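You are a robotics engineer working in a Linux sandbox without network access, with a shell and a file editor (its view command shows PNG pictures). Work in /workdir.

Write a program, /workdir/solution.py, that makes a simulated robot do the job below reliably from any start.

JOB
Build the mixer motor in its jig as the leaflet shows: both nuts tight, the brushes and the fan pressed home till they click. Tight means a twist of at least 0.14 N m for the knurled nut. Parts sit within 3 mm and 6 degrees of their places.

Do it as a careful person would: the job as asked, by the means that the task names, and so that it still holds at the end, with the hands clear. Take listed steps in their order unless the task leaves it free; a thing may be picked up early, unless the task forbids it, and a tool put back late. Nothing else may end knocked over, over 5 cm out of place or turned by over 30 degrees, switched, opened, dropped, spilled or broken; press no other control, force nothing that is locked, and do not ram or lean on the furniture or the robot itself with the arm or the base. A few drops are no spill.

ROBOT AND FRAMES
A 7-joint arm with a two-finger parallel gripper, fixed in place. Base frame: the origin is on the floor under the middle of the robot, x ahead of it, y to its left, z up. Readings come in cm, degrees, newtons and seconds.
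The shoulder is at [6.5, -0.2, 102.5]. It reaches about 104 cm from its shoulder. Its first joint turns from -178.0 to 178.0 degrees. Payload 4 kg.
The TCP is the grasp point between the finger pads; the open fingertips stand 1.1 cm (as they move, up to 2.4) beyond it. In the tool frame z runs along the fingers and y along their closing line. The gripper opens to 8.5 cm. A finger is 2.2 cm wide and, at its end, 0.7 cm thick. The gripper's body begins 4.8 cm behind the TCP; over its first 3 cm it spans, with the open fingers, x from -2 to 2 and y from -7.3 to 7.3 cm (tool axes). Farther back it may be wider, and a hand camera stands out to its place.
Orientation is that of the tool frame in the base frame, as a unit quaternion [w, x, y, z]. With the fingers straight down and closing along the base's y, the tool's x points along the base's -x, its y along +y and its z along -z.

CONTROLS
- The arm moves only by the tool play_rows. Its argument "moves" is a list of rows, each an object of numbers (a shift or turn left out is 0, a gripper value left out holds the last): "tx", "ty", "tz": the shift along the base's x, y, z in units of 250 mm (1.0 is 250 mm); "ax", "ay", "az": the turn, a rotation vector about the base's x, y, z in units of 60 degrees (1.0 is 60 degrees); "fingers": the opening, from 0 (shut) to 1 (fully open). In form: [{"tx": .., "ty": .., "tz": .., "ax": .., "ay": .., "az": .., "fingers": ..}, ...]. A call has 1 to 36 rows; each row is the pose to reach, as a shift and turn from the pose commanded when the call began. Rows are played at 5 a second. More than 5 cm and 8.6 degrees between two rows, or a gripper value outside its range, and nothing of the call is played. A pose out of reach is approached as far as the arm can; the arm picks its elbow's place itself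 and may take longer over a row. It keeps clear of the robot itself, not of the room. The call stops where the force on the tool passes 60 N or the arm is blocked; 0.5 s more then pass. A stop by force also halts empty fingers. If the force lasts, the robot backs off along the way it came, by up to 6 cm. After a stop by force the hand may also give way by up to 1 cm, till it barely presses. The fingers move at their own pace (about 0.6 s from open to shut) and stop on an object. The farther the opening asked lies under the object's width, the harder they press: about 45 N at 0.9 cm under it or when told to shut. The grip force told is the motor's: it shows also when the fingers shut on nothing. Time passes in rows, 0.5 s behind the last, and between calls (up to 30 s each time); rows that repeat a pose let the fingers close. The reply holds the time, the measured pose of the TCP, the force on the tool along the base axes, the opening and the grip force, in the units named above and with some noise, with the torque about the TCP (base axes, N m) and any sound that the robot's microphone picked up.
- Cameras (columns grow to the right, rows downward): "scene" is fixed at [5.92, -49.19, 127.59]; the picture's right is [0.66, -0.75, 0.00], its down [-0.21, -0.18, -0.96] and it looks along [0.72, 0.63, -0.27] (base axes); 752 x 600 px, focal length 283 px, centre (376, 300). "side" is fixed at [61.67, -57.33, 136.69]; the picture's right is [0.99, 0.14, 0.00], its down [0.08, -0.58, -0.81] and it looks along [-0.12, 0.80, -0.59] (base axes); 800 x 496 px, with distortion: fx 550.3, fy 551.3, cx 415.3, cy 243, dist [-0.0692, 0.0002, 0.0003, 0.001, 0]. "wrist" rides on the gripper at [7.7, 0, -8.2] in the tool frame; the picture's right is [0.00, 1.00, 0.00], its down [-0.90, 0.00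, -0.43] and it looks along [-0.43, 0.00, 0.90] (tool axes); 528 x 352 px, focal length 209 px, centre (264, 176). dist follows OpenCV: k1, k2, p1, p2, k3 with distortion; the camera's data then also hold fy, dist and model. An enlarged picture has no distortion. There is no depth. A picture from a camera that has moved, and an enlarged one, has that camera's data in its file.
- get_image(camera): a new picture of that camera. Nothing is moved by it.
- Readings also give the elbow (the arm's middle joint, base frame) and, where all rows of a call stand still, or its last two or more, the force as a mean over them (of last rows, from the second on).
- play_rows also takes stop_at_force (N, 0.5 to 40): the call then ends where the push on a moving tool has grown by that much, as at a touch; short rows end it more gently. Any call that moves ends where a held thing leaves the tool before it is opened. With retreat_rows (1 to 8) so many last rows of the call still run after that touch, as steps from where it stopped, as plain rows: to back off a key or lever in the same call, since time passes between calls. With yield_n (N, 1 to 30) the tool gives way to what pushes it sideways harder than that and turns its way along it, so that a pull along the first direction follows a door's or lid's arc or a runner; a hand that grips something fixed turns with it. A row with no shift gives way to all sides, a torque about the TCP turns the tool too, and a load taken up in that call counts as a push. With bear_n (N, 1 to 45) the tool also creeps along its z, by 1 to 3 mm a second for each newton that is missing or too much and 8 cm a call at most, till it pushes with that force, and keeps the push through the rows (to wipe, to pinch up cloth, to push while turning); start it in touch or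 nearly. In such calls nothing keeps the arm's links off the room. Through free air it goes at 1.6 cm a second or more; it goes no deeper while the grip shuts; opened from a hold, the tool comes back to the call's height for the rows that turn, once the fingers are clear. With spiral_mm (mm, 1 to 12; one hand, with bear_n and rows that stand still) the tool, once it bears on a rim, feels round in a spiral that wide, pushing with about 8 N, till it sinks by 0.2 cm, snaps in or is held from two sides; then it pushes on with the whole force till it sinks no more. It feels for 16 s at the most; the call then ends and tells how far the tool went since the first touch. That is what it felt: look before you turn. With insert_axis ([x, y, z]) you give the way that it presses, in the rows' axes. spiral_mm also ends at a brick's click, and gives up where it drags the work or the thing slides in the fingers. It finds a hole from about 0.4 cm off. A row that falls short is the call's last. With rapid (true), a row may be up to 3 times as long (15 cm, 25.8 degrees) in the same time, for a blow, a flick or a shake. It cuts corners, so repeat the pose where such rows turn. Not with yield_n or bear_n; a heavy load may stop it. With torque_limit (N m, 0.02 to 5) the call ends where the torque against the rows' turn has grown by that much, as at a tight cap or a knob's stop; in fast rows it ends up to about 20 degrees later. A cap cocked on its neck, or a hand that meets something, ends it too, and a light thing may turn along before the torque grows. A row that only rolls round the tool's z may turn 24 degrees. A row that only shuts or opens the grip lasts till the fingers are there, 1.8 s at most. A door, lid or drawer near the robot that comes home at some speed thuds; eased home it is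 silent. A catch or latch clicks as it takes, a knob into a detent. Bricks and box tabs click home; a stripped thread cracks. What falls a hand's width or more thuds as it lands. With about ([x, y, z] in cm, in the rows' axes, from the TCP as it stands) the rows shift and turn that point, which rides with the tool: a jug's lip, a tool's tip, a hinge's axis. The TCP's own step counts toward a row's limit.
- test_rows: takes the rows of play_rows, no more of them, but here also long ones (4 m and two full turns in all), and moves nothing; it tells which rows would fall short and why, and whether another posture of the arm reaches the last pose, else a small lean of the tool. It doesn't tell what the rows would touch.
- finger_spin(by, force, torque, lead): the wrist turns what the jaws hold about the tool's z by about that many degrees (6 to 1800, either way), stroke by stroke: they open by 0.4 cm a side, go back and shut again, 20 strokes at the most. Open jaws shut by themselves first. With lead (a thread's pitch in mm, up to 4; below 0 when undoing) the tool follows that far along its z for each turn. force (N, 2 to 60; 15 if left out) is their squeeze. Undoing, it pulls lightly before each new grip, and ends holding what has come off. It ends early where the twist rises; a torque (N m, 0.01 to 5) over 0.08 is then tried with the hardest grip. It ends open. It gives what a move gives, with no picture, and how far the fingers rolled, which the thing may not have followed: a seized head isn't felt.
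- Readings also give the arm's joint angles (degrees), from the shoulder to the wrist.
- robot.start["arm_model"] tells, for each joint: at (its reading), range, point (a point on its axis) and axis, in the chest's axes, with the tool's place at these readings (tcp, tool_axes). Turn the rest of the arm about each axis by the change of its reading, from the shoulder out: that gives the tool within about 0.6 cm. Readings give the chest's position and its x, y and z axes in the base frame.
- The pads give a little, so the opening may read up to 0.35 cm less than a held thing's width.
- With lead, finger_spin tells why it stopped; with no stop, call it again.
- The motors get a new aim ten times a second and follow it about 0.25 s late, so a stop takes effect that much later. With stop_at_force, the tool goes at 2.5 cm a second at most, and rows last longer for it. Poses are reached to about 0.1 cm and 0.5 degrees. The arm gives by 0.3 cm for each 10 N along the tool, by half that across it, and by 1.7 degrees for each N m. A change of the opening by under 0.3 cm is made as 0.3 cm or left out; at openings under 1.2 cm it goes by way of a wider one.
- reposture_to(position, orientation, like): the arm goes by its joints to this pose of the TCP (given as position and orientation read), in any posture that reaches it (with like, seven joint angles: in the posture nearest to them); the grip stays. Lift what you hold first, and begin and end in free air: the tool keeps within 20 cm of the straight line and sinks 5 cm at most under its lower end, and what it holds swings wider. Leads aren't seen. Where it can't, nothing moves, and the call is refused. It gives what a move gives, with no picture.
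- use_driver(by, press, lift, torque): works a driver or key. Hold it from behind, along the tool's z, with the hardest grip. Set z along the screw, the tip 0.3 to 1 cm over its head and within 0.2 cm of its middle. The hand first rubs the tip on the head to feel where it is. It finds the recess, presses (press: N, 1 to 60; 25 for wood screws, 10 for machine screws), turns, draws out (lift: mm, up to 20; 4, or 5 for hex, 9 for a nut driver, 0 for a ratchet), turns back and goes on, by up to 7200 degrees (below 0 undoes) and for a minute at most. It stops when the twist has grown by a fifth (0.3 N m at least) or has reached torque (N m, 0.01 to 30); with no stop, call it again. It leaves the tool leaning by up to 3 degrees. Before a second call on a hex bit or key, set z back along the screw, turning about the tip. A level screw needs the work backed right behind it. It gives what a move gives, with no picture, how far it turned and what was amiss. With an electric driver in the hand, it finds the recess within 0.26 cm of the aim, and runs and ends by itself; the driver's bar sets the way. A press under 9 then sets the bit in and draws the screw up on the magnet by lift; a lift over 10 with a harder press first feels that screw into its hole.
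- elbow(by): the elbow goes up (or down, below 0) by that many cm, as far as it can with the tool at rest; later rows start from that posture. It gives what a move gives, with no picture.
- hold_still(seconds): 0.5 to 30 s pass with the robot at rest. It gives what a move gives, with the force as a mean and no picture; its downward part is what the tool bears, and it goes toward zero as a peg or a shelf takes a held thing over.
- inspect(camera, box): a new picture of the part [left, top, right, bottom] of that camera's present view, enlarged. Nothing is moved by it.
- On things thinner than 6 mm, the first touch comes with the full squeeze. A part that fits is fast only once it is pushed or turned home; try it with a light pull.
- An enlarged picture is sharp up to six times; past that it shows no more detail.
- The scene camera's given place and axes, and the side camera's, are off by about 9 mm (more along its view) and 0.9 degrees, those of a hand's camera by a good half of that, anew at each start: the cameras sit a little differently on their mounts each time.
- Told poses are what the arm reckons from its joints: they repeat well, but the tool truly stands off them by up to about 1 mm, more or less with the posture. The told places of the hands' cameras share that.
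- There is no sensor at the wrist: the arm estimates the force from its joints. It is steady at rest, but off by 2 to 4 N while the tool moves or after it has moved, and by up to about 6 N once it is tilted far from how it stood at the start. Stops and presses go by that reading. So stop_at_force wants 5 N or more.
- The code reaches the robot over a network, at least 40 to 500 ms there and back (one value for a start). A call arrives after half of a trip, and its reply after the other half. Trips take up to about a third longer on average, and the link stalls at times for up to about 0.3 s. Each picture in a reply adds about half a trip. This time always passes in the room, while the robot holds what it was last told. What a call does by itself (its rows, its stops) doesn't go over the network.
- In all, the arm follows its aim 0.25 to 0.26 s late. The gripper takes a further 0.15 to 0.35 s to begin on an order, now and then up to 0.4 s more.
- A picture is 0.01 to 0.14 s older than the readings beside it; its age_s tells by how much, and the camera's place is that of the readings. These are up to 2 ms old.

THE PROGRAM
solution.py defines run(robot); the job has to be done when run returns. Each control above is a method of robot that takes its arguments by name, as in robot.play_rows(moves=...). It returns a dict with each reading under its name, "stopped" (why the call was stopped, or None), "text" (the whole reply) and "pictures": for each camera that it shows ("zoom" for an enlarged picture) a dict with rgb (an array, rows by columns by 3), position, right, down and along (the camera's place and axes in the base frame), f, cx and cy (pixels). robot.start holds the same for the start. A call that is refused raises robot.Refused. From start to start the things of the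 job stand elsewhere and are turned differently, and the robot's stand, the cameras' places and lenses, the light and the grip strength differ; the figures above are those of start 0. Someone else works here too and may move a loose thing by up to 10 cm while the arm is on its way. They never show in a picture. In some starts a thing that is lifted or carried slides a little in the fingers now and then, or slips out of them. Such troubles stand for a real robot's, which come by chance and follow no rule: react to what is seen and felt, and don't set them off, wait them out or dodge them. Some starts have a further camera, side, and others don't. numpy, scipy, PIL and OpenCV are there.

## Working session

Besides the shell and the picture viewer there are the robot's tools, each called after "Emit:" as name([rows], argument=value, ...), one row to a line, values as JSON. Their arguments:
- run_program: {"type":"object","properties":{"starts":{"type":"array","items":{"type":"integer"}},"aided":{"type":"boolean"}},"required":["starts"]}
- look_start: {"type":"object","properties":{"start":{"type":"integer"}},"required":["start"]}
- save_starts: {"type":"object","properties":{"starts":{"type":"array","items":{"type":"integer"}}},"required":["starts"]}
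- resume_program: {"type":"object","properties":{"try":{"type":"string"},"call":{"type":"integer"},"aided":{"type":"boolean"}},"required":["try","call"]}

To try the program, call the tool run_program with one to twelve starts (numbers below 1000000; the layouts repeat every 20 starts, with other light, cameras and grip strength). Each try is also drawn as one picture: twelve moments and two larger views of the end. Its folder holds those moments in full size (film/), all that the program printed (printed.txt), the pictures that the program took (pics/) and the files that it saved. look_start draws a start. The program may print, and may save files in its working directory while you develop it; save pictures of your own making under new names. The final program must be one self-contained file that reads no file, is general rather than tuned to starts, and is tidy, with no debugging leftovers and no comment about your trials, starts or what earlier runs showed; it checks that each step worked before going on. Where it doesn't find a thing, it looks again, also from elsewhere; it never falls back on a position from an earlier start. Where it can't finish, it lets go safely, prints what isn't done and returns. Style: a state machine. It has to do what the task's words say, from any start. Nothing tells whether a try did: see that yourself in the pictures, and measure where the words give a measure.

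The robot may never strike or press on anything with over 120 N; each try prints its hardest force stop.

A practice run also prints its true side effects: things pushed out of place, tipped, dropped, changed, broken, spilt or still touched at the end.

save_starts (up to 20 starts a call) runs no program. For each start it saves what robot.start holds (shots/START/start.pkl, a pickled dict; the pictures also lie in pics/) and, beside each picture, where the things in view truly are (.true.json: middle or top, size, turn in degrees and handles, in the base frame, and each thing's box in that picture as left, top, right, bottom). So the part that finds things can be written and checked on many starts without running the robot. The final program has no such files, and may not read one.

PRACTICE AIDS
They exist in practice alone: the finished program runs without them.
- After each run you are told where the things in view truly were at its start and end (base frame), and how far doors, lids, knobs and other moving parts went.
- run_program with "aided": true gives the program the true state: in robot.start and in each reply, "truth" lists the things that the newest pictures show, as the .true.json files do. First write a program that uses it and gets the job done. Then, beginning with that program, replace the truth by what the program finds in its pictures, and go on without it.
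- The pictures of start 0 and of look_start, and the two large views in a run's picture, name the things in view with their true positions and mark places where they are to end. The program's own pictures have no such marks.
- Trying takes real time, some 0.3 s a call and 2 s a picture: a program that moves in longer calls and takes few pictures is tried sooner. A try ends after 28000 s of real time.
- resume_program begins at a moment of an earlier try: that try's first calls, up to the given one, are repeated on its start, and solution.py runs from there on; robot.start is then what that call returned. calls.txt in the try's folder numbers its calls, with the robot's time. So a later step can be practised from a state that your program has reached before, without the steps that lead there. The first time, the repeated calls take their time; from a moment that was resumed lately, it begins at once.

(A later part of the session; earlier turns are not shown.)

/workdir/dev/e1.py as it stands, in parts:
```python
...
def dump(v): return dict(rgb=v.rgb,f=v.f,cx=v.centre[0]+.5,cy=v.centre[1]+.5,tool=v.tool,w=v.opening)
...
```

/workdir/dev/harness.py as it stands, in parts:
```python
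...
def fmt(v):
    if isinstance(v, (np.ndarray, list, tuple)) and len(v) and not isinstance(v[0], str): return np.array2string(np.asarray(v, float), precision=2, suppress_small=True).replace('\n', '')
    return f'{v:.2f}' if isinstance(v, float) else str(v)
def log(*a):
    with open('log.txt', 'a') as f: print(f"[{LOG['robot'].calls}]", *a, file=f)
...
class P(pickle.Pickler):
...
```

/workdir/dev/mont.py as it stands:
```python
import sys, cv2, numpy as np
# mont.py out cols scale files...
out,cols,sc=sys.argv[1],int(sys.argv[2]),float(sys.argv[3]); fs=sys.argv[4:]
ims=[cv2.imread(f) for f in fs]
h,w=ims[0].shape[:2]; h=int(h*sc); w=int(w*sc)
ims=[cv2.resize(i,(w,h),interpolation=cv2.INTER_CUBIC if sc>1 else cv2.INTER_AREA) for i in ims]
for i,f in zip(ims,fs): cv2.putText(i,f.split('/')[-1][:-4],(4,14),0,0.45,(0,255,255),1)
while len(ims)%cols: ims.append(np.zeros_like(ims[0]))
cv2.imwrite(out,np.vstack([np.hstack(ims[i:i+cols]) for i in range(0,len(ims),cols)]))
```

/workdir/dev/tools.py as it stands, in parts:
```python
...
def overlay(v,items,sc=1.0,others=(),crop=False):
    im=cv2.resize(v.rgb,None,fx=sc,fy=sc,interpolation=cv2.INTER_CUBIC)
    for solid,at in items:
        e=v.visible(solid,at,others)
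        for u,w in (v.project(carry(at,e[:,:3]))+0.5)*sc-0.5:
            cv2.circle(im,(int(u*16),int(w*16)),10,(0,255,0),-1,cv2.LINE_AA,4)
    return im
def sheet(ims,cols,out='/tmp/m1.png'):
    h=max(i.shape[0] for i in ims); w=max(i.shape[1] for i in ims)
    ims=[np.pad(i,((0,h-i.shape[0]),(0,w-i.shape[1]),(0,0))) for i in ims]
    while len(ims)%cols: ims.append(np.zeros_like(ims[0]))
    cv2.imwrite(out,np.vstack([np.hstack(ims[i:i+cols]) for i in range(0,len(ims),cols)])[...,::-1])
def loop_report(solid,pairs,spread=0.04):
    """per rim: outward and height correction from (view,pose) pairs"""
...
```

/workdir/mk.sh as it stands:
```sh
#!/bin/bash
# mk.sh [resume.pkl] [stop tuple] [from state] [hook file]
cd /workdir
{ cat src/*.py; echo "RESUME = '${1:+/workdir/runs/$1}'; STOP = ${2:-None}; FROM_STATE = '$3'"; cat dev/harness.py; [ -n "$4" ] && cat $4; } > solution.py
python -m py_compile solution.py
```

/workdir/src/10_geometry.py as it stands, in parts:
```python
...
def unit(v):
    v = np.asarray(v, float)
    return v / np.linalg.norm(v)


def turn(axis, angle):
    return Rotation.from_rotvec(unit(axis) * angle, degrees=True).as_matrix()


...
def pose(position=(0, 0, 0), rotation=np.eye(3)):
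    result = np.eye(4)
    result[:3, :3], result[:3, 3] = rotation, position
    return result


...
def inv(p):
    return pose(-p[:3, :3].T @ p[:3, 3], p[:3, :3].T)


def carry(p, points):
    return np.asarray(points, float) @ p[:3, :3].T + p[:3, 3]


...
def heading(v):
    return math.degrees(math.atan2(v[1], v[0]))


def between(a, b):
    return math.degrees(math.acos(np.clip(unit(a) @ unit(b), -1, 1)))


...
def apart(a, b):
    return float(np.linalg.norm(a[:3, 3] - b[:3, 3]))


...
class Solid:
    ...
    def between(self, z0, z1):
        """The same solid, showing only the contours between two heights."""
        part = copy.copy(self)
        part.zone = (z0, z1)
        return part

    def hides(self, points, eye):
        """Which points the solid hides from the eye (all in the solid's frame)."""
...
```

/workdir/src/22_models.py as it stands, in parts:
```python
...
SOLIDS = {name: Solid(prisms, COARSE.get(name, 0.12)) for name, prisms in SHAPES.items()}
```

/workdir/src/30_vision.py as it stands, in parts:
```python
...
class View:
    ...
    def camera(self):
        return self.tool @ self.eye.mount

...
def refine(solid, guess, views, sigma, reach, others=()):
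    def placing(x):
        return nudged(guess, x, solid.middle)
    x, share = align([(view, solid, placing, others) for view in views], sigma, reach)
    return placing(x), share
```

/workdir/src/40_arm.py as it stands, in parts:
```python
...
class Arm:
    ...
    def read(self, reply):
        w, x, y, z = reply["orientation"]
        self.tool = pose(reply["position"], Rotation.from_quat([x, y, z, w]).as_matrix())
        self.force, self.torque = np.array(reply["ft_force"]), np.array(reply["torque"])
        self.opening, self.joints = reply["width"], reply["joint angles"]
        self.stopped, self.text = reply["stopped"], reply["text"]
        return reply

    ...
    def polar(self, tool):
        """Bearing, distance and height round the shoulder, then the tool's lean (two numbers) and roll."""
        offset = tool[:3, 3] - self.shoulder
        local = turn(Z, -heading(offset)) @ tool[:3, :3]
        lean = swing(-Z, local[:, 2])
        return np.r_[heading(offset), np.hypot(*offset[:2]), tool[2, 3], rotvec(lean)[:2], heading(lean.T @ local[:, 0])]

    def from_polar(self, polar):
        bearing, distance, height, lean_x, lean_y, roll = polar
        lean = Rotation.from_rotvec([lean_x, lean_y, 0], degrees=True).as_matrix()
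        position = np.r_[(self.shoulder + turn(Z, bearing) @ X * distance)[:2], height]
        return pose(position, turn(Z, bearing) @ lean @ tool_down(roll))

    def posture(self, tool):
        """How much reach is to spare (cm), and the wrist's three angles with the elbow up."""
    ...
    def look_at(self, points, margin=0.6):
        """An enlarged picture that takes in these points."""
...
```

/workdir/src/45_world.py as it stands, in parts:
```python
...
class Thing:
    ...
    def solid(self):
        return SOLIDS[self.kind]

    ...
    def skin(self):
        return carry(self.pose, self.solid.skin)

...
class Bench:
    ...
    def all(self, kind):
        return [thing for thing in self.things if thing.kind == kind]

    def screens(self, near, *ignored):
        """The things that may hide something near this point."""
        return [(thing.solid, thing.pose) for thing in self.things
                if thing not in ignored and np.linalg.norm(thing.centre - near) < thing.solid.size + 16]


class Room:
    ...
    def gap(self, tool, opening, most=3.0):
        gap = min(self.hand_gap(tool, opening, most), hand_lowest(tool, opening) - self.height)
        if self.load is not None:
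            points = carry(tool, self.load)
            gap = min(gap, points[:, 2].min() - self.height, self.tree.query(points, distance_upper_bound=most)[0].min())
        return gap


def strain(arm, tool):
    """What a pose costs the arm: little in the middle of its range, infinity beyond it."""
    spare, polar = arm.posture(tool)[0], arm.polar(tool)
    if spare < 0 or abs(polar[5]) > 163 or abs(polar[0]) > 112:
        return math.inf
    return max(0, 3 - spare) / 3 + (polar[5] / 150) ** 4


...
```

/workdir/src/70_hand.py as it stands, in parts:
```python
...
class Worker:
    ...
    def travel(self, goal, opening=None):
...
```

Emit:
run_program(starts=[0], aided=true)

```text
start 0: the program ran to its end; ended at 99 s after 69 calls; force stops 0; side effects: mix foot is still touched; picture: runs/009_start0/film.png
truly, at the start (base frame, cm): lower bracket middle [65.4, 28.6, 80.3], turned -40.0 degrees; sealed bearing middle [48.6, 6.5, 73.7], turned -92.0 degrees; mixer armature middle [45.2, 65.8, 73.8], turned 61.0 degrees; air baffle middle [43.6, 53.8, 72.8], turned 18.0 degrees; field coil middle [53.5, 39.3, 75.6], turned -100.0 degrees; upper bracket middle [41.6, 28.5, 73.7], turned -44.0 degrees; sealed bearing middle [48.4, 0.5, 73.7], turned -92.0 degrees; spacer sleeve middle [65.8, 19.4, 74.1], turned -167.0 degrees; spacer sleeve middle [57.8, 27.0, 74.1], turned -179.0 degrees; knurled nut middle [77.9, -7.8, 72.8], turned -47.0 degrees; carbon brush middle [65.5, 6.0, 72.7], turned -93.0 degrees; knurled nut middle [48.3, -12.9, 72.8], turned 24.0 degrees; carbon brush middle [62.4, -4.5, 72.7], turned -75.0 degrees; cooling fan middle [57.1, -10.6, 72.8], turned 50.0 degrees; drilled block middle [55.8, 55.0, 73.2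], turned -90.0 degrees
truly, at the end (base frame, cm): lower bracket middle [49.8, 25.0, 81.4], turned -90.0 degrees; sealed bearing middle [48.6, 6.5, 73.7], turned -92.0 degrees; mixer armature middle [45.2, 65.8, 73.8], turned 61.0 degrees; air baffle middle [43.6, 53.8, 72.8], turned 18.0 degrees; field coil middle [53.5, 39.3, 75.6], turned -100.0 degrees; upper bracket middle [41.6, 28.5, 73.7], turned -44.0 degrees; sealed bearing middle [48.4, 0.5, 73.7], turned -92.0 degrees; spacer sleeve middle [65.8, 19.4, 74.1], turned -167.0 degrees; spacer sleeve middle [57.8, 27.0, 74.1], turned -179.0 degrees; knurled nut middle [77.9, -7.8, 72.8], turned -47.0 degrees; carbon brush middle [65.5, 6.0, 72.7], turned -93.0 degrees; knurled nut middle [48.3, -12.9, 72.8], turned 24.0 degrees; carbon brush middle [62.4, -4.5, 72.7], turned -75.0 degrees; cooling fan middle [57.1, -10.6, 72.8], turned 50.0 degrees; drilled block middle [55.8, 55.0, 73.2], turned -90.0 degrees; parts board middle [44.9, 0.6, 73.0], turned -92.0 degrees
done 0 insert
```

```bash
cd /workdir/runs/009_start0; cat log.txt; tail -5 calls.txt | cut -c1-200; ls; python ../../dev/mont.py /tmp/m1.png 2 0.6 n*inhand.jpg n*target.jpg
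```

```text
[0] == survey lower bracket t=0
[32] == calibrate lower bracket t=17
[48] calibrated jig=[49.72 25.13 72.06] misfit=0.01
[48] == locate lower bracket t=32
[52] located lower bracket share 0.60 at [65.32 28.64 80.62] moved [-0.08  0.04  0.32] rot [ 0.42  0.24 -0.15] score=0.56
[52] == pick lower bracket t=38
[52] grasp cost=0.13 pitch=0 hold=[-3.9   0.   16.13] polar=[28.88 64.37 88.43  0.48  0.01 20.97]
[54] pre-grasp lower bracket share 0.61 at [65.31 28.69 80.59] moved [-0.01  0.05 -0.03] rot [-0.4  -0.19  0.06] 
[57] closed width=0.56 want=0.58 force=[-0.8 -1.8  2.5] err=[ 0.    0.01 -0.  ]
[58] in hand lower bracket share 0.64 at [65.31 28.7  80.55] moved [-0.    0.01 -0.03] rot [ 0.   -0.12  0.07] x=[-0.01 -0.02 -0.   -0.14 -0.03 -0.02]
[59] == bring lower bracket t=46
[60] in hand lower bracket share 0.64 at [65.28 28.71 84.52] moved [-0.03  0.01  3.97] rot [-0.17  0.04  0.11] x=[-0.01  0.02 -0.09 -0.16 -0.16  0.12]
[60] placing cost=0.00 drop=0 polar=[ 33.53  52.49  89.08   0.1    0.11 -34.42]
[61] == insert lower bracket t=50
[62] in hand lower bracket share 0.67 at [49.82 25.2  82.79] moved [-15.45  -3.51  -1.73] rot [  0.47  -0.18 -50.16] x=[-0.02 -0.03 -0.01  0.1   0.04 -0.06]
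[62] target x=[-0.03 -0.02 -0.    0.02 -0.01  0.03] share=0.81
[69] inserted short=0.28 stopped=stopped in row 2: the force on the tool changed by as much as was asked; the commanded pose now lies on the row's line, as far along as the tool got force=[ 0.2 -1.8 -0.5] off=[ 0.04 -0.03  0.28] text=[[1.0, 0.0, 0.0], [0.0, 1.0, 0.0], [0.0, 0.0, 1.0]]
stopped in row 2: the force on the tool changed by as much as was asked; the commanded pose now lies on the row's line, as far along as the tool got
[69] Traceback (most recent call last):
  File "solution.py", line 1369, in run
    state = job.advance(state) if hasattr(job, 'advance') else getattr(job, state)()
                                                               ~~~~~~~~~~~~~~~~~~~^^
  File "solution.py", line 1274, in insert
    raise Trouble("stuck")
<run_path>.Trouble: stuck

65 93.3 s play_rows
66 94.1 s play_rows
67 95.0 s play_rows
68 97.8 s play_rows
69 99.2 s play_rows
calls.txt
film
film.png
log.txt
n0052_located.jpg
n0054_pre-grasp.jpg
n0058_inhand.jpg
n0060_inhand.jpg
n0062_inhand.jpg
n0062_target.jpg
pics
printed.txt
s0000_0_survey.pkl
s0032_0_calibrate.pkl
s0048_0_locate.pkl
s0052_0_pick.pkl
s0059_0_bring.pkl
s0061_0_insert.pkl
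solution.py
```

View /tmp/m1.png

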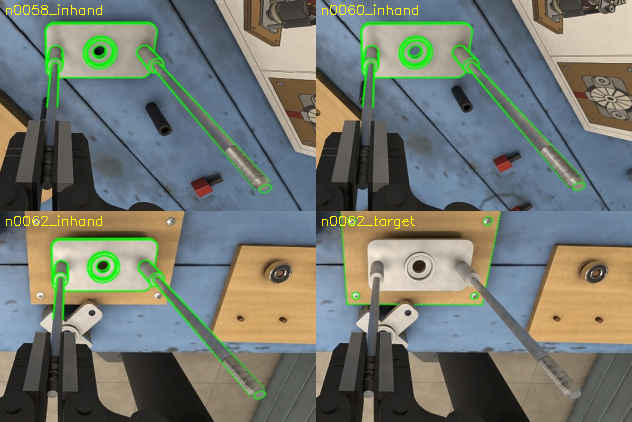

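```bash
cd /workdir; cat >> dev/tools.py <<'E'
def load_state(path):
    class U(pickle.Unpickler):
        def persistent_load(self, i):
            return None if i == 'robot' else globals()[i[6:]] if i.startswith('class') else SOLIDS[i[6:]]
    return U(open(path if path.startswith('/') else '/workdir/runs/'+path,'rb')).load()[0]
E
python - <<'E'
exec(open('dev/tools.py').read())
j=load_state('009_start0/s0052_0_pick.pkl')
p=j.part.pose.copy(); print(p[:3,3])
S=j.part.solid
p=pose(np.r_[p[:2,3],72.03],turn(Z,heading(p[:,0])))
loop_report(S,[(v,p) for v in j.views],0.08)
print([ (v.camera[:3,3]-p[:3,3]) for v in j.views])
sheet([overlay(v,[(S,p)],1.3) for v in j.views],2)
E
```

```text
[65.288 28.703 72.266]
  0 add at [0. 0.] size [9.6 5. ] -> [9.598 4.998]  z 1.10 -> 1.808  n=304 w=0.85
  0 add at [0. 0.] size [9.6 5. ] -> [9.609 5.009]  z 1.70 -> 1.893  n=437 w=0.85
  1 add at [0. 0.] size [2.86 2.86] -> [2.788 2.788]  z 1.70 -> 1.555  n=118 w=0.52
  1 add at [0. 0.] size [2.86 2.86] -> [2.792 2.792]  z 2.10 -> 2.289  n=145 w=0.52
  2 cut at [0. 0.] size [2.26 2.26] -> [2.26 2.26]  z 1.70 -> 1.833  n=98 w=0.62
  2 cut at [0. 0.] size [2.26 2.26] -> [2.243 2.243]  z 2.02 -> 1.906  n=106 w=0.61
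  3 cut at [0. 0.] size [2.26 2.26] -> [2.243 2.243]  z 2.02 -> 1.906  n=106 w=0.61
  3 cut at [0. 0.] size [2.42 2.42] -> [2.397 2.397]  z 2.10 -> 2.240  n=113 w=0.73
  4 cut at [0. 0.] size [1.2 1.2] -> [1.24 1.24]  z 1.10 -> 1.197  n=26 w=0.38
  4 cut at [0. 0.] size [1.2 1.2] -> [1.139 1.139]  z 1.70 -> 1.849  n=44 w=0.84
  9 add at [3.9 0. ] size [1.2 1.2] -> [1.101 1.101]  z 1.70 -> 1.721  n=38 w=0.45
  9 add at [3.9 0. ] size [1.2 1.2] -> [1.202 1.202]  z 5.00 -> 5.112  n=53 w=0.38
  10 add at [3.9 0. ] size [0.58 0.58] -> [0.429 0.429]  z 5.00 -> 5.048  n=21 w=0.38
  11 add at [3.9 0. ] size [0.4 0.4] -> [0.45 0.45]  z 16.70 -> 16.708  n=32 w=0.45
  12 add at [-3.9  0. ] size [1.2 1.2] -> [1.136 1.136]  z 1.70 -> 1.831  n=40 w=0.71
  12 add at [-3.9  0. ] size [1.2 1.2] -> [1.207 1.207]  z 5.00 -> 5.176  n=54 w=0.60
  13 add at [-3.9  0. ] size [0.58 0.58] -> [0.523 0.523]  z 5.00 -> 5.062  n=22 w=0.27
  14 add at [-3.9  0. ] size [0.4 0.4] -> [0.437 0.437]  z 16.70 -> 16.708  n=32 w=0.49
[array([-7.261,  6.548, 35.526]), array([  0.602, -10.122,  35.406])]
```

View /tmp/m1.png

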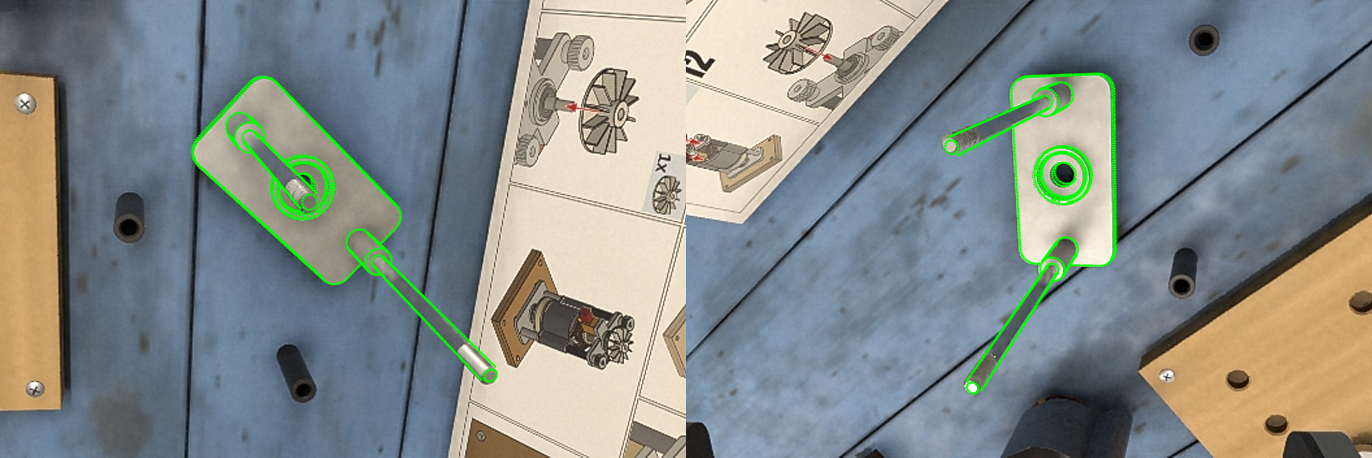

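```bash
cd /workdir; cat > dev/h_measure.py <<'E'
def hook(job, state):
    arm = job.arm; out = {}
    for kind in ('lower bracket','upper bracket','field coil','air baffle','armature','sleeve','bearing','nut','brush','fan','jig'):
        thing = min(job.bench.all(kind), key=lambda t: abs(arm.polar(t.pose)[1]-56))
        room = job.room(); mid = thing.centre; bearing = arm.polar(pose(mid))[0]
        ray = unit(arm.eye.mount[:3, :3] @ (0, -0.15, 1)); C = []
        for d in (15, 19, 24):
          for lx in (-40,-20,0,20,40):
            for ly in (-40,-20,0,20,35):
                for roll in range(-150,151,30):
                    R = arm.from_polar([bearing,1,0,lx,ly,roll])[:3,:3]
                    T = pose(mid - R @ (arm.eye.mount[:3,3] + ray*(d+1.2*thing.solid.size)), R)
                    s = carry(T, arm.eye.mount[:3,3]) - mid
                    if np.hypot(lx,ly)<46 and strain(arm,T)<1.2 and between(s,Z)<66 and abs(arm.posture(T)[2])>15: C.append((T,s,d))
        seen = []; views = []
        for k in range(5):
            def cost(c):
                return c[2]/10 + (between(c[1],Z)/10 if k==0 else abs(between(c[1],Z)-58)/8) - min([between(c[1],s) for s in seen]+[80])/15
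            for c in sorted(C,key=cost):
                if room.gap(c[0],8.5)>2.5 and not any(so.hides(carry(inv(at),mid[None]),carry(inv(at),mid+c[1]))[0] for so,at in job.bench.screens(mid,thing)):
                    try: job.travel(c[0],8.5)
                    except Trouble as e: log('trouble',e); C.remove(c) if False else None; continue
                    views.append(arm.look_at(thing.skin[::5],0.5)); seen.append(c[1]); log(kind,fmt(arm.polar(arm.tool)),fmt(arm.joints),round(between(c[1],Z))); break
        out[kind] = (thing, views)
    with open('measure.pkl','wb') as f: P(f).dump([(job,out)])
E
./mk.sh 009_start0/s0048_0_locate.pkl None "" dev/h_measure.py
```

```text
(no output)
```

Emit:
resume_program(try="runs/009_start0", call=48)

```text
start 0: the program ran to its end; ended at 507 s after 128 calls; force stops 0; side effects: none; picture: runs/010_start0/film.png
truly, at the start (base frame, cm): lower bracket middle [65.4, 28.6, 80.3], turned -40.0 degrees; sealed bearing middle [48.6, 6.5, 73.7], turned -92.0 degrees; mixer armature middle [45.2, 65.8, 73.8], turned 61.0 degrees; air baffle middle [43.6, 53.8, 72.8], turned 18.0 degrees; field coil middle [53.5, 39.3, 75.6], turned -100.0 degrees; upper bracket middle [41.6, 28.5, 73.7], turned -44.0 degrees; sealed bearing middle [48.4, 0.5, 73.7], turned -92.0 degrees; spacer sleeve middle [65.8, 19.4, 74.1], turned -167.0 degrees; spacer sleeve middle [57.8, 27.0, 74.1], turned -179.0 degrees; knurled nut middle [77.9, -7.8, 72.8], turned -47.0 degrees; carbon brush middle [65.5, 6.0, 72.7], turned -93.0 degrees; knurled nut middle [48.3, -12.9, 72.8], turned 24.0 degrees; carbon brush middle [62.4, -4.5, 72.7], turned -75.0 degrees; cooling fan middle [57.1, -10.6, 72.8], turned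 50.0 degrees; drilled block middle [55.8, 55.0, 73.2], turned -90.0 degrees
truly, at the end (base frame, cm): lower bracket middle [65.4, 28.6, 80.3], turned -40.0 degrees; sealed bearing middle [48.6, 6.5, 73.7], turned -92.0 degrees; mixer armature middle [45.2, 65.8, 73.8], turned 61.0 degrees; air baffle middle [43.6, 53.8, 72.8], turned 18.0 degrees; field coil middle [53.5, 39.3, 75.6], turned -100.0 degrees; upper bracket middle [41.6, 28.5, 73.7], turned -44.0 degrees; sealed bearing middle [48.4, 0.5, 73.7], turned -92.0 degrees; spacer sleeve middle [65.8, 19.4, 74.1], turned -167.0 degrees; spacer sleeve middle [57.8, 27.0, 74.1], turned -179.0 degrees; knurled nut middle [77.9, -7.8, 72.8], turned -47.0 degrees; carbon brush middle [65.5, 6.0, 72.7], turned -93.0 degrees; knurled nut middle [48.3, -12.9, 72.8], turned 24.0 degrees; carbon brush middle [62.4, -4.5, 72.7], turned -75.0 degrees; cooling fan middle [57.1, -10.6, 72.8], turned 50.0 degrees; drilled block middle [55.8, 55.0, 73.2], turned -90.0 degrees; parts board middle [44.9, 0.6, 73.0], turned -92.0 degrees
done 0 None
```

```bash
cd /workdir; grep -i "trouble\|Error" runs/010_start0/log.txt | head; grep -c . runs/010_start0/log.txt; cat > /tmp/meas.py <<'E'
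exec(open('/workdir/dev/tools.py').read())
j,out=load_state('010_start0/measure.pkl')
kinds=sys.argv[1].split(','); ims=[]
for kind in kinds:
    t,vs=out[kind]; S=t.solid
    g=t.pose.copy(); g[2,3]+=0.04 if kind!='jig' else 0
    sg=(.3,.3,.01,.05,.05,3)
    if kind=='armature': sg=(.3,.3,.03,.3,.3,2)
    p,sh=refine(S,g,vs,sg,0.3)
    pairs=[]
    for v in vs:
        q,s=refine(S,p,[v],(.03,.03,.01,.02,.02,.3),0.1); pairs.append((v,q))
    print(kind,p[:3,3],round(sh,2),[np.round(q[:2,3]-p[:2,3],2).tolist() for v,q in pairs],[round(between(v.camera[:3,3]-t.centre,Z)) for v in vs])
    if len(sys.argv)>2: loop_report(S,pairs,0.05)
    ims+=[overlay(v,[(S,q)],0.85) for v,q in pairs[1:4]]
sheet(ims,3)
E
python /tmp/meas.py "lower bracket,upper bracket,air baffle" r
```

```text
[64] trouble the arm fell short
51
lower bracket [65.334 28.694 72.093] 0.48 [[0.02, 0.02], [0.01, 0.11], [-0.01, -0.02], [-0.06, 0.01], [0.04, 0.04]] [3, 60, 59, 55, 55]
  0 add at [0. 0.] size [9.6 5. ] -> [9.662 5.062]  z 1.10 -> 1.148  n=648 w=0.76
  0 add at [0. 0.] size [9.6 5. ] -> [9.628 5.028]  z 1.70 -> 1.682  n=1040 w=0.83
  1 add at [0. 0.] size [2.86 2.86] -> [2.855 2.855]  z 1.70 -> 1.731  n=224 w=0.69
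  1 add at [0. 0.] size [2.86 2.86] -> [2.799 2.799]  z 2.10 -> 2.052  n=347 w=0.61
  2 cut at [0. 0.] size [2.26 2.26] -> [2.198 2.198]  z 1.70 -> 1.770  n=187 w=0.75
  2 cut at [0. 0.] size [2.26 2.26] -> [2.269 2.269]  z 2.02 -> 2.044  n=284 w=0.57
  3 cut at [0. 0.] size [2.26 2.26] -> [2.269 2.269]  z 2.02 -> 2.044  n=284 w=0.57
  3 cut at [0. 0.] size [2.42 2.42] -> [2.353 2.353]  z 2.10 -> 2.011  n=282 w=0.61
  4 cut at [0. 0.] size [1.2 1.2] -> [1.217 1.217]  z 1.10 -> 1.120  n=76 w=0.76
  4 cut at [0. 0.] size [1.2 1.2] -> [1.156 1.156]  z 1.70 -> 1.690  n=160 w=0.90
  6 add at [ 3.6 -1.6] size [1. 1.] -> [1.002 1.002]  z 0.00 -> 0.005  n=37 w=0.30
  7 add at [-3.6  1.6] size [1. 1.] -> [0.862 0.862]  z 0.00 -> 0.054  n=20 w=0.49
  9 add at [3.9 0. ] size [1.2 1.2] -> [1.179 1.179]  z 1.70 -> 1.727  n=98 w=0.81
  9 add at [3.9 0. ] size [1.2 1.2] -> [1.2 1.2]  z 5.00 -> 5.018  n=135 w=0.64
  10 add at [3.9 0. ] size [0.58 0.58] -> [0.561 0.561]  z 5.00 -> 5.051  n=54 w=0.46
  11 add at [3.9 0. ] size [0.4 0.4] -> [0.392 0.392]  z 16.70 -> 16.645  n=80 w=0.37
  12 add at [-3.9  0. ] size [1.2 1.2] -> [1.181 1.181]  z 1.70 -> 1.734  n=98 w=0.78
  12 add at [-3.9  0. ] size [1.2 1.2] -> [1.19 1.19]  z 5.00 -> 5.020  n=135 w=0.56
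  13 add at [-3.9  0. ] size [0.58 0.58] -> [0.526 0.526]  z 5.00 -> 5.050  n=54 w=0.51
  14 add at [-3.9  0. ] size [0.4 0.4] -> [0.419 0.419]  z 16.70 -> 16.716  n=80 w=0.37
upper bracket [41.597 28.519 72.026] 0.46 [[0.0, -0.02], [-0.0, 0.01], [-0.05, 0.04], [-0.02, 0.05], [0.01, 0.01]] [3, 59, 60, 59, 62]
  0 add at [0. 0.] size [9.4  2.46] -> [9.478 2.538]  z 2.50 -> 2.514  n=320 w=0.72
  0 add at [0. 0.] size [9.4  2.46] -> [9.433 2.493]  z 3.10 -> 3.105  n=742 w=0.67
  1 add at [0. 0.] size [2.2 6.4] -> [2.2 6.4]  z 2.50 -> 2.484  n=163 w=0.68
  1 add at [0. 0.] size [2.2 6.4] -> [2.197 6.397]  z 3.10 -> 3.109  n=494 w=0.63
  2 add at [0. 0.] size [2.86 2.86] -> [2.86 2.86]  z 3.10 -> 3.128  n=231 w=0.74
  2 add at [0. 0.] size [2.86 2.86] -> [2.801 2.801]  z 3.50 -> 3.502  n=380 w=0.56
  3 cut at [0. 0.] size [2.26 2.26] -> [2.257 2.257]  z 3.10 -> 3.140  n=173 w=0.77
  3 cut at [0. 0.] size [2.26 2.26] -> [2.218 2.218]  z 3.42 -> 3.499  n=300 w=0.65
  4 cut at [0. 0.] size [2.26 2.26] -> [2.218 2.218]  z 3.42 -> 3.499  n=300 w=0.65
  4 cut at [0. 0.] size [2.42 2.42] -> [2.427 2.427]  z 3.50 -> 3.425  n=300 w=0.55
  5 cut at [0. 0.] size [1.2 1.2] -> [1.284 1.284]  z 2.50 -> 2.545  n=32 w=0.65
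  5 cut at [0. 0.] size [1.2 1.2] -> [1.26 1.26]  z 3.10 -> 3.083  n=153 w=0.71
  6 add at [0.   2.35] size [1.66 1.7 ] -> [1.638 1.678]  z 0.00 -> -0.005  n=83 w=0.23
  7 add at [ 0.   -2.35] size [1.66 1.7 ] -> [1.487 1.527]  z 0.00 -> -0.027  n=82 w=0.45
  8 cut at [3.9 0. ] size [0.7 0.7] -> [0.744 0.744]  z 2.50 -> 2.514  n=14 w=0.37
  8 cut at [3.9 0. ] size [0.7 0.7] -> [0.684 0.684]  z 3.10 -> 3.098  n=100 w=0.81
  9 cut at [-3.9  0. ] size [0.7 0.7] -> [0.748 0.748]  z 2.50 -> 2.516  n=12 w=0.68
  9 cut at [-3.9  0. ] size [0.7 0.7] -> [0.717 0.717]  z 3.10 -> 3.114  n=100 w=0.62
air baffle [43.54  53.87  71.988] 0.45 [[0.01, 0.02], [0.05, -0.07], [-0.02, -0.02], [-0.0, -0.0], [-0.08, 0.07]] [3, 59, 59, 55, 55]
  0 add at [0. 0.] size [6.1 6.1] -> [6.107 6.107]  z 0.00 -> 0.049  n=300 w=0.58
  0 add at [0. 0.] size [6.1 6.1] -> [6.127 6.127]  z 1.70 -> 1.700  n=680 w=0.68
  1 add at [0. 0.] size [9.2 1.6] -> [9.243 1.643]  z 1.42 -> 1.455  n=206 w=0.55
  1 add at [0. 0.] size [9.2 1.6] -> [9.236 1.636]  z 1.70 -> 1.700  n=370 w=0.58
  2 cut at [0. 0.] size [5.5 5.5] -> [5.472 5.472]  z 0.30 -> 0.325  n=392 w=0.37
  2 cut at [0. 0.] size [5.5 5.5] -> [5.524 5.524]  z 1.70 -> 1.700  n=720 w=0.69
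  3 cut at [0. 0.] size [3.9 3.9] -> [3.939 3.939]  z 0.00 -> 0.008  n=288 w=0.59
  3 cut at [0. 0.] size [3.9 3.9] -> [3.889 3.889]  z 0.30 -> 0.297  n=331 w=0.71
  4 cut at [3.9 0. ] size [0.7 0.7] -> [0.726 0.726]  z 1.42 -> 1.452  n=22 w=0.40
  4 cut at [3.9 0. ] size [0.7 0.7] -> [0.687 0.687]  z 1.70 -> 1.701  n=100 w=0.57
  5 cut at [-3.9  0. ] size [0.7 0.7] -> [0.697 0.697]  z 1.42 -> 1.480  n=36 w=0.46
  5 cut at [-3.9  0. ] size [0.7 0.7] -> [0.699 0.699]  z 1.70 -> 1.698  n=100 w=0.58
```

View /tmp/m1.png

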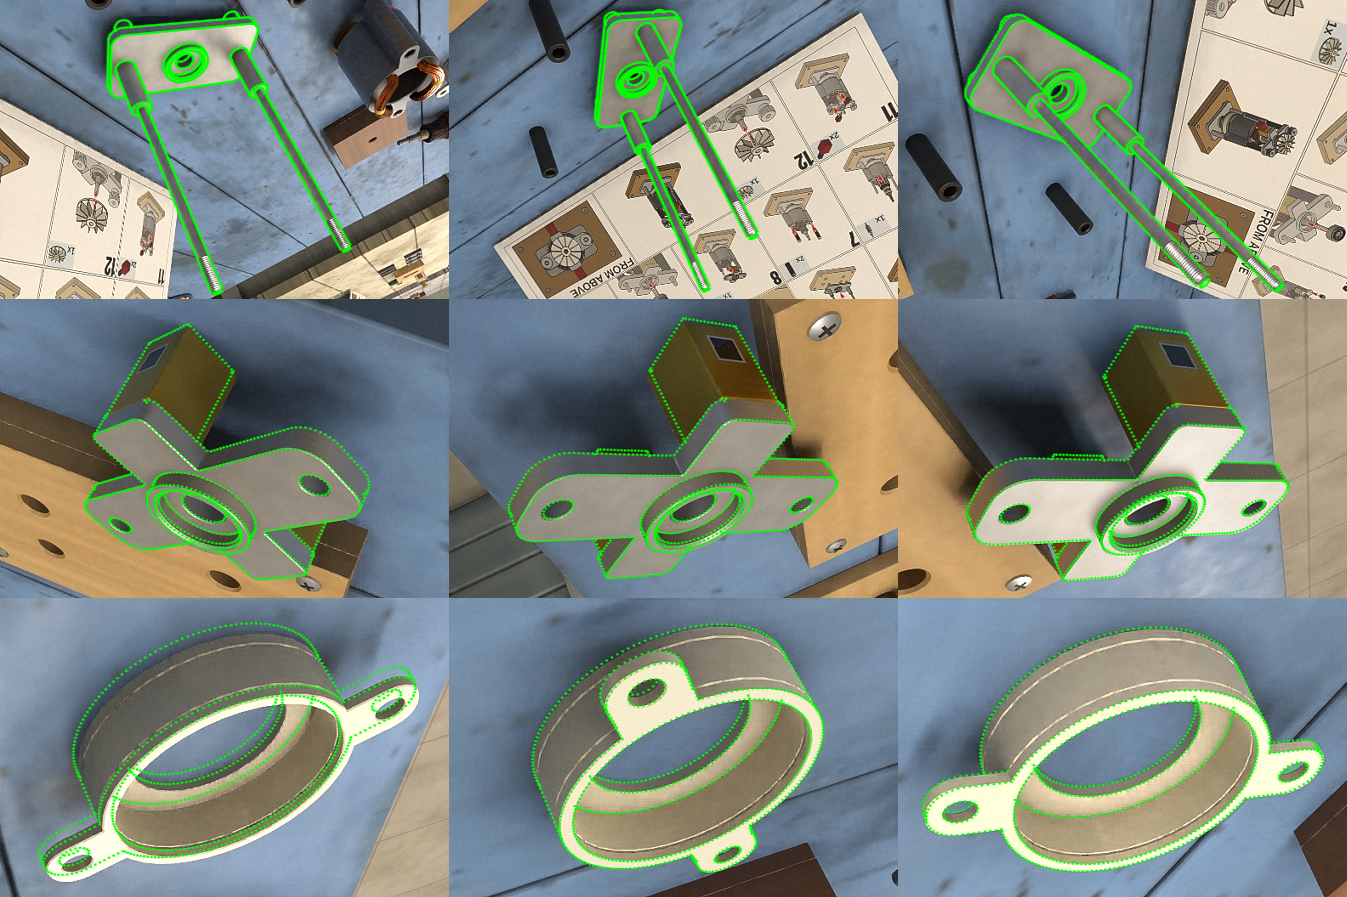

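```bash
cd /workdir; python - <<'E'
exec(open('/workdir/dev/tools.py').read())
j,out=load_state('010_start0/measure.pkl')
print(np.round([apart(m,j.arm.eye.told) for m in j.arm.mounts],2))
E
sed -n 17,22p runs/010_start0/log.txt;  python /tmp/meas.py "field coil,armature,jig" r | grep -v "at \[ *-\?[36]\.[56]"
```

```text
[0.01 0.01 0.08 0.12 0.1  0.13 0.09 0.11 0.06 0.06 0.07 0.06 0.03 0.06 0.08 0.07 0.1  0.08 0.1  0.01 0.04 0.05 0.04 0.05 0.07 0.08 0.08 0.09 0.08 0.05 0.09 0.05 0.07 0.05 0.05 0.07 0.03 0.08 0.05
 0.07 0.07 0.09 0.05 0.1  0.04 0.05 0.07 0.06 0.02 0.06 0.05 0.04 0.05 0.04 0.04 0.03 0.07 0.06 0.06 0.06 0.07 0.14 0.07 0.07 0.04 0.05 0.05 0.07 0.08 0.05 0.08 0.07 0.07 0.07]
[90] air baffle [ 59.93  66.26  85.21 -19.78   1.33 -94.66] [ 80.6  65.2  40.3  42.6 -16.5  80.8 -92.4] 3
[92] air baffle [  47.15   62.88   82.94   42.5   -14.27 -142.06] [ 36.3  58.5  19.2  72.7 -65.7  73.6 -86.1] 59
[96] air baffle [ 58.32  57.18  82.85 -22.04 -38.76 116.48] [106.3  50.8  48.8 117.5  14.5  -8.3  79.1] 59
[98] air baffle [ 62.36  65.23  83.6  -40.05   5.58  52.8 ] [88.7 76.2 47.3 31.6 -6.7 91.1 46.8] 55
[101] air baffle [ 48.09  66.01  83.97  39.06   4.73 -53.08] [ 37.7  74.   26.2  29.3 -59.4  99.9 -29.8] 55
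[103] armature [ 59.57  70.79  90.57   0.12 -19.87  -0.3 ] [ 76.7  50.8  38.4  64.8 -37.9  55.1  21.8] 3
field coil [53.495 39.397 72.032] 0.33 [[0.0, 0.0], [0.01, 0.0], [0.0, -0.0], [-0.05, -0.01], [0.07, -0.03]] [3, 59, 59, 55, 50]
  0 add at [0. 0.] size [5.7 5.7] -> [5.718 5.718]  z 0.90 -> 0.922  n=197 w=0.31
  0 add at [0. 0.] size [5.7 5.7] -> [5.709 5.709]  z 6.30 -> 6.258  n=363 w=0.41
  1 add at [0. 0.] size [9.2  1.36] -> [9.137 1.297]  z 0.90 -> 1.048  n=146 w=0.31
  1 add at [0. 0.] size [9.2  1.36] -> [9.149 1.309]  z 6.30 -> 6.249  n=358 w=0.27
  2 cut at [0. 3.] size [4.  0.5] -> [4.051 0.551]  z 0.90 -> 0.924  n=15 w=0.40
  2 cut at [0. 3.] size [4.  0.5] -> [4.123 0.623]  z 6.30 -> 6.221  n=37 w=0.61
  3 cut at [ 0. -3.] size [4.  0.5] -> [3.967 0.467]  z 0.90 -> 0.935  n=36 w=0.29
  3 cut at [ 0. -3.] size [4.  0.5] -> [4.012 0.512]  z 6.30 -> 6.287  n=60 w=0.49
  7 cut at [0. 0.] size [6.  1.5] -> [6.043 1.543]  z 6.30 -> 6.248  n=27 w=0.40
  9 cut at [0. 0.] size [3.9 3.9] -> [3.95 3.95]  z 6.30 -> 6.159  n=92 w=0.64
  11 cut at [3.9 0. ] size [0.66 0.66] -> [0.628 0.628]  z 6.22 -> 6.239  n=86 w=0.43
  11 cut at [3.9 0. ] size [0.82 0.82] -> [0.776 0.776]  z 6.30 -> 6.292  n=94 w=0.34
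  13 cut at [-3.9  0. ] size [0.66 0.66] -> [0.686 0.686]  z 6.22 -> 6.174  n=100 w=0.39
  13 cut at [-3.9  0. ] size [0.82 0.82] -> [0.818 0.818]  z 6.30 -> 6.262  n=100 w=0.41
armature [37.363 70.145 73.951] 0.42 [[0.0, -0.0], [-0.07, -0.07], [-0.01, -0.02], [-0.07, -0.13], [-0.01, 0.01]] [3, 60, 60, 55, 60]
  0 add at [0. 0.] size [0.78 0.78] -> [0.782 0.782]  z 0.00 -> 0.012  n=87 w=0.67
  0 add at [0. 0.] size [0.78 0.78] -> [0.76 0.76]  z 16.20 -> 16.174  n=83 w=0.46
  1 add at [0. 0.] size [0.58 0.58] -> [0.599 0.599]  z 16.20 -> 16.239  n=39 w=0.42
  1 add at [0. 0.] size [0.58 0.58] -> [0.535 0.535]  z 17.70 -> 17.582  n=64 w=0.46
  2 add at [0. 0.] size [1.04 1.04] -> [1.012 1.012]  z 1.90 -> 1.899  n=84 w=0.53
  2 add at [0. 0.] size [1.66 1.66] -> [1.721 1.721]  z 3.40 -> 3.396  n=48 w=0.56
  5 add at [0. 0.] size [3.57 3.57] -> [3.557 3.557]  z 4.60 -> 4.598  n=287 w=0.57
  5 add at [0. 0.] size [3.57 3.57] -> [3.544 3.544]  z 10.00 -> 9.998  n=299 w=0.55
  8 add at [0. 0.] size [2.28 2.28] -> [2.435 2.435]  z 11.35 -> 11.337  n=155 w=0.43
  8 add at [0. 0.] size [2.28 2.28] -> [2.362 2.362]  z 13.60 -> 13.479  n=203 w=0.60
  9 add at [0. 0.] size [1.08 1.08] -> [1.138 1.138]  z 13.60 -> 13.578  n=39 w=0.82
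  9 add at [0. 0.] size [1.08 1.08] -> [0.938 0.938]  z 14.65 -> 14.612  n=89 w=0.55
jig [49.687 25.137 72.047] 0.44 [[0.02, -0.03], [0.09, 0.03], [-0.01, -0.07], [0.05, 0.0], [-0.01, 0.0]] [3, 59, 59, 55, 55]
  0 add at [0. 0.] size [15. 10.] -> [14.982  9.982]  z 0.00 -> -0.002  n=352 w=0.64
  0 add at [0. 0.] size [15. 10.] -> [15.015 10.015]  z 1.80 -> 1.785  n=1020 w=0.66
```

View /tmp/m1.png

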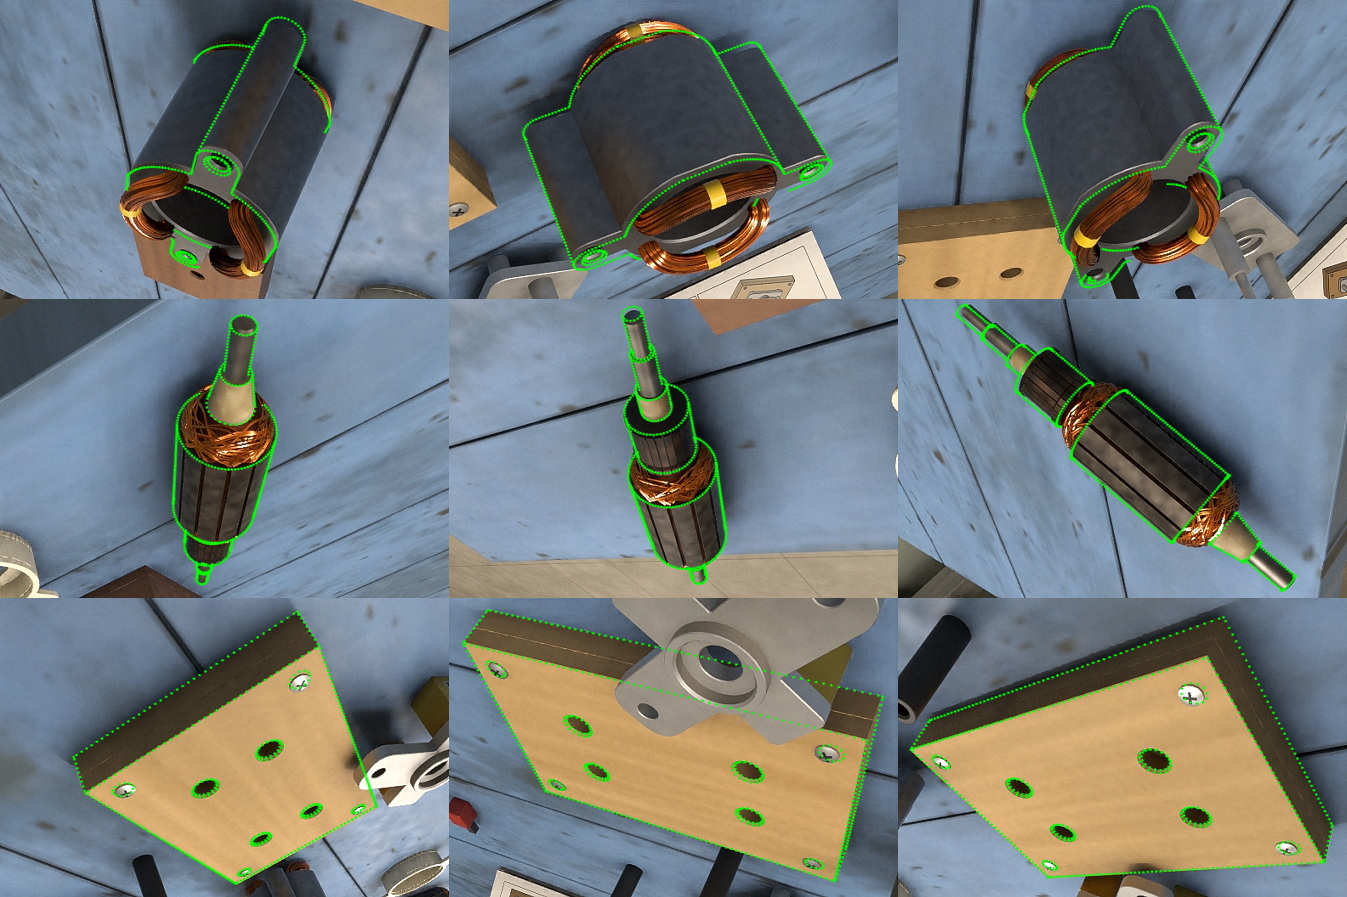

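```bash
cd /workdir; sed -i 's/(.03,.03,.01,.02,.02,.3),0.1)/(.1,.1,.01,.02,.02,.3),0.3)/; s/overlay(v,\[(S,q)\],0.85) for v,q in pairs\[1:4\]/overlay(v,[(S,q)],0.62) for v,q in pairs[0:4]/; s/sheet(ims,3)/sheet(ims,4)/' /tmp/meas.py; python /tmp/meas.py "sleeve,bearing,nut,brush,fan" r | grep -v "size \[4.96"
```

```text
sleeve [57.759 27.155 72.054] 0.54 [[-0.05, -0.0], [-0.19, 0.02], [-0.0, 0.04], [-0.13, -0.05], [0.02, 0.01]] [3, 61, 60, 55, 59]
  0 add at [0. 0.] size [1.2 1.2] -> [1.225 1.225]  z 0.00 -> 0.007  n=90 w=0.66
  0 add at [0. 0.] size [1.2 1.2] -> [1.198 1.198]  z 4.20 -> 4.200  n=160 w=0.56
  2 cut at [0. 0.] size [0.82 0.82] -> [0.814 0.814]  z 4.20 -> 4.206  n=100 w=0.57
bearing [48.6   6.5  73.39] 0.0 [] []
nut [ 48.341 -12.68   72.045] 0.37 [[0.01, -0.02], [0.0, 0.04], [0.18, 0.0], [0.08, 0.03], [-0.08, 0.0]] [3, 59, 60, 59, 59]
  0 add at [0. 0.] size [1.25 1.25] -> [1.314 1.314]  z 0.00 -> 0.018  n=88 w=0.64
  1 add at [0. 0.] size [1.9 1.9] -> [1.909 1.909]  z 0.65 -> 0.714  n=146 w=0.45
  1 add at [0. 0.] size [1.9 1.9] -> [1.863 1.863]  z 1.60 -> 1.600  n=260 w=0.69
  2 cut at [0. 0.] size [0.66 0.66] -> [0.649 0.649]  z 0.00 -> 0.006  n=20 w=0.56
  2 cut at [0. 0.] size [0.66 0.66] -> [0.648 0.648]  z 1.60 -> 1.600  n=100 w=0.90
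brush [62.382 -4.303 72.041] 0.43 [[0.03, 0.02], [-0.02, -0.02], [0.04, -0.01], [-0.14, 0.1], [0.08, 0.09]] [3, 60, 59, 60, 59]
  0 add at [-0.85  0.  ] size [1.7 1.4] -> [1.699 1.399]  z 0.00 -> 0.002  n=126 w=0.54
  0 add at [-0.85  0.  ] size [1.7 1.4] -> [1.669 1.369]  z 1.40 -> 1.389  n=260 w=0.45
  1 add at [0.85 0.  ] size [1.7 0.6] -> [1.692 0.592]  z 0.40 -> 0.469  n=102 w=0.50
  1 add at [0.85 0.  ] size [1.7 0.6] -> [1.685 0.585]  z 1.00 -> 0.999  n=183 w=0.60
fan [ 57.08  -10.453  72.042] 0.52 [[-0.01, -0.0], [0.02, -0.0], [0.12, 0.02], [-0.22, 0.19], [0.12, 0.08]] [3, 59, 59, 60, 59]
  0 add at [0. 0.] size [5. 5.] -> [5.031 5.031]  z 0.05 -> 0.056  n=380 w=0.66
  0 add at [0. 0.] size [5. 5.] -> [4.988 4.988]  z 0.24 -> 0.228  n=401 w=0.58
  1 add at [0. 0.] size [1.6 1.6] -> [1.605 1.605]  z 1.60 -> 1.601  n=220 w=0.73
  8 cut at [0. 0.] size [0.64 0.64] -> [0.649 0.649]  z 0.00 -> 0.002  n=17 w=0.58
  8 cut at [0. 0.] size [0.64 0.64] -> [0.629 0.629]  z 1.60 -> 1.616  n=100 w=0.89
```

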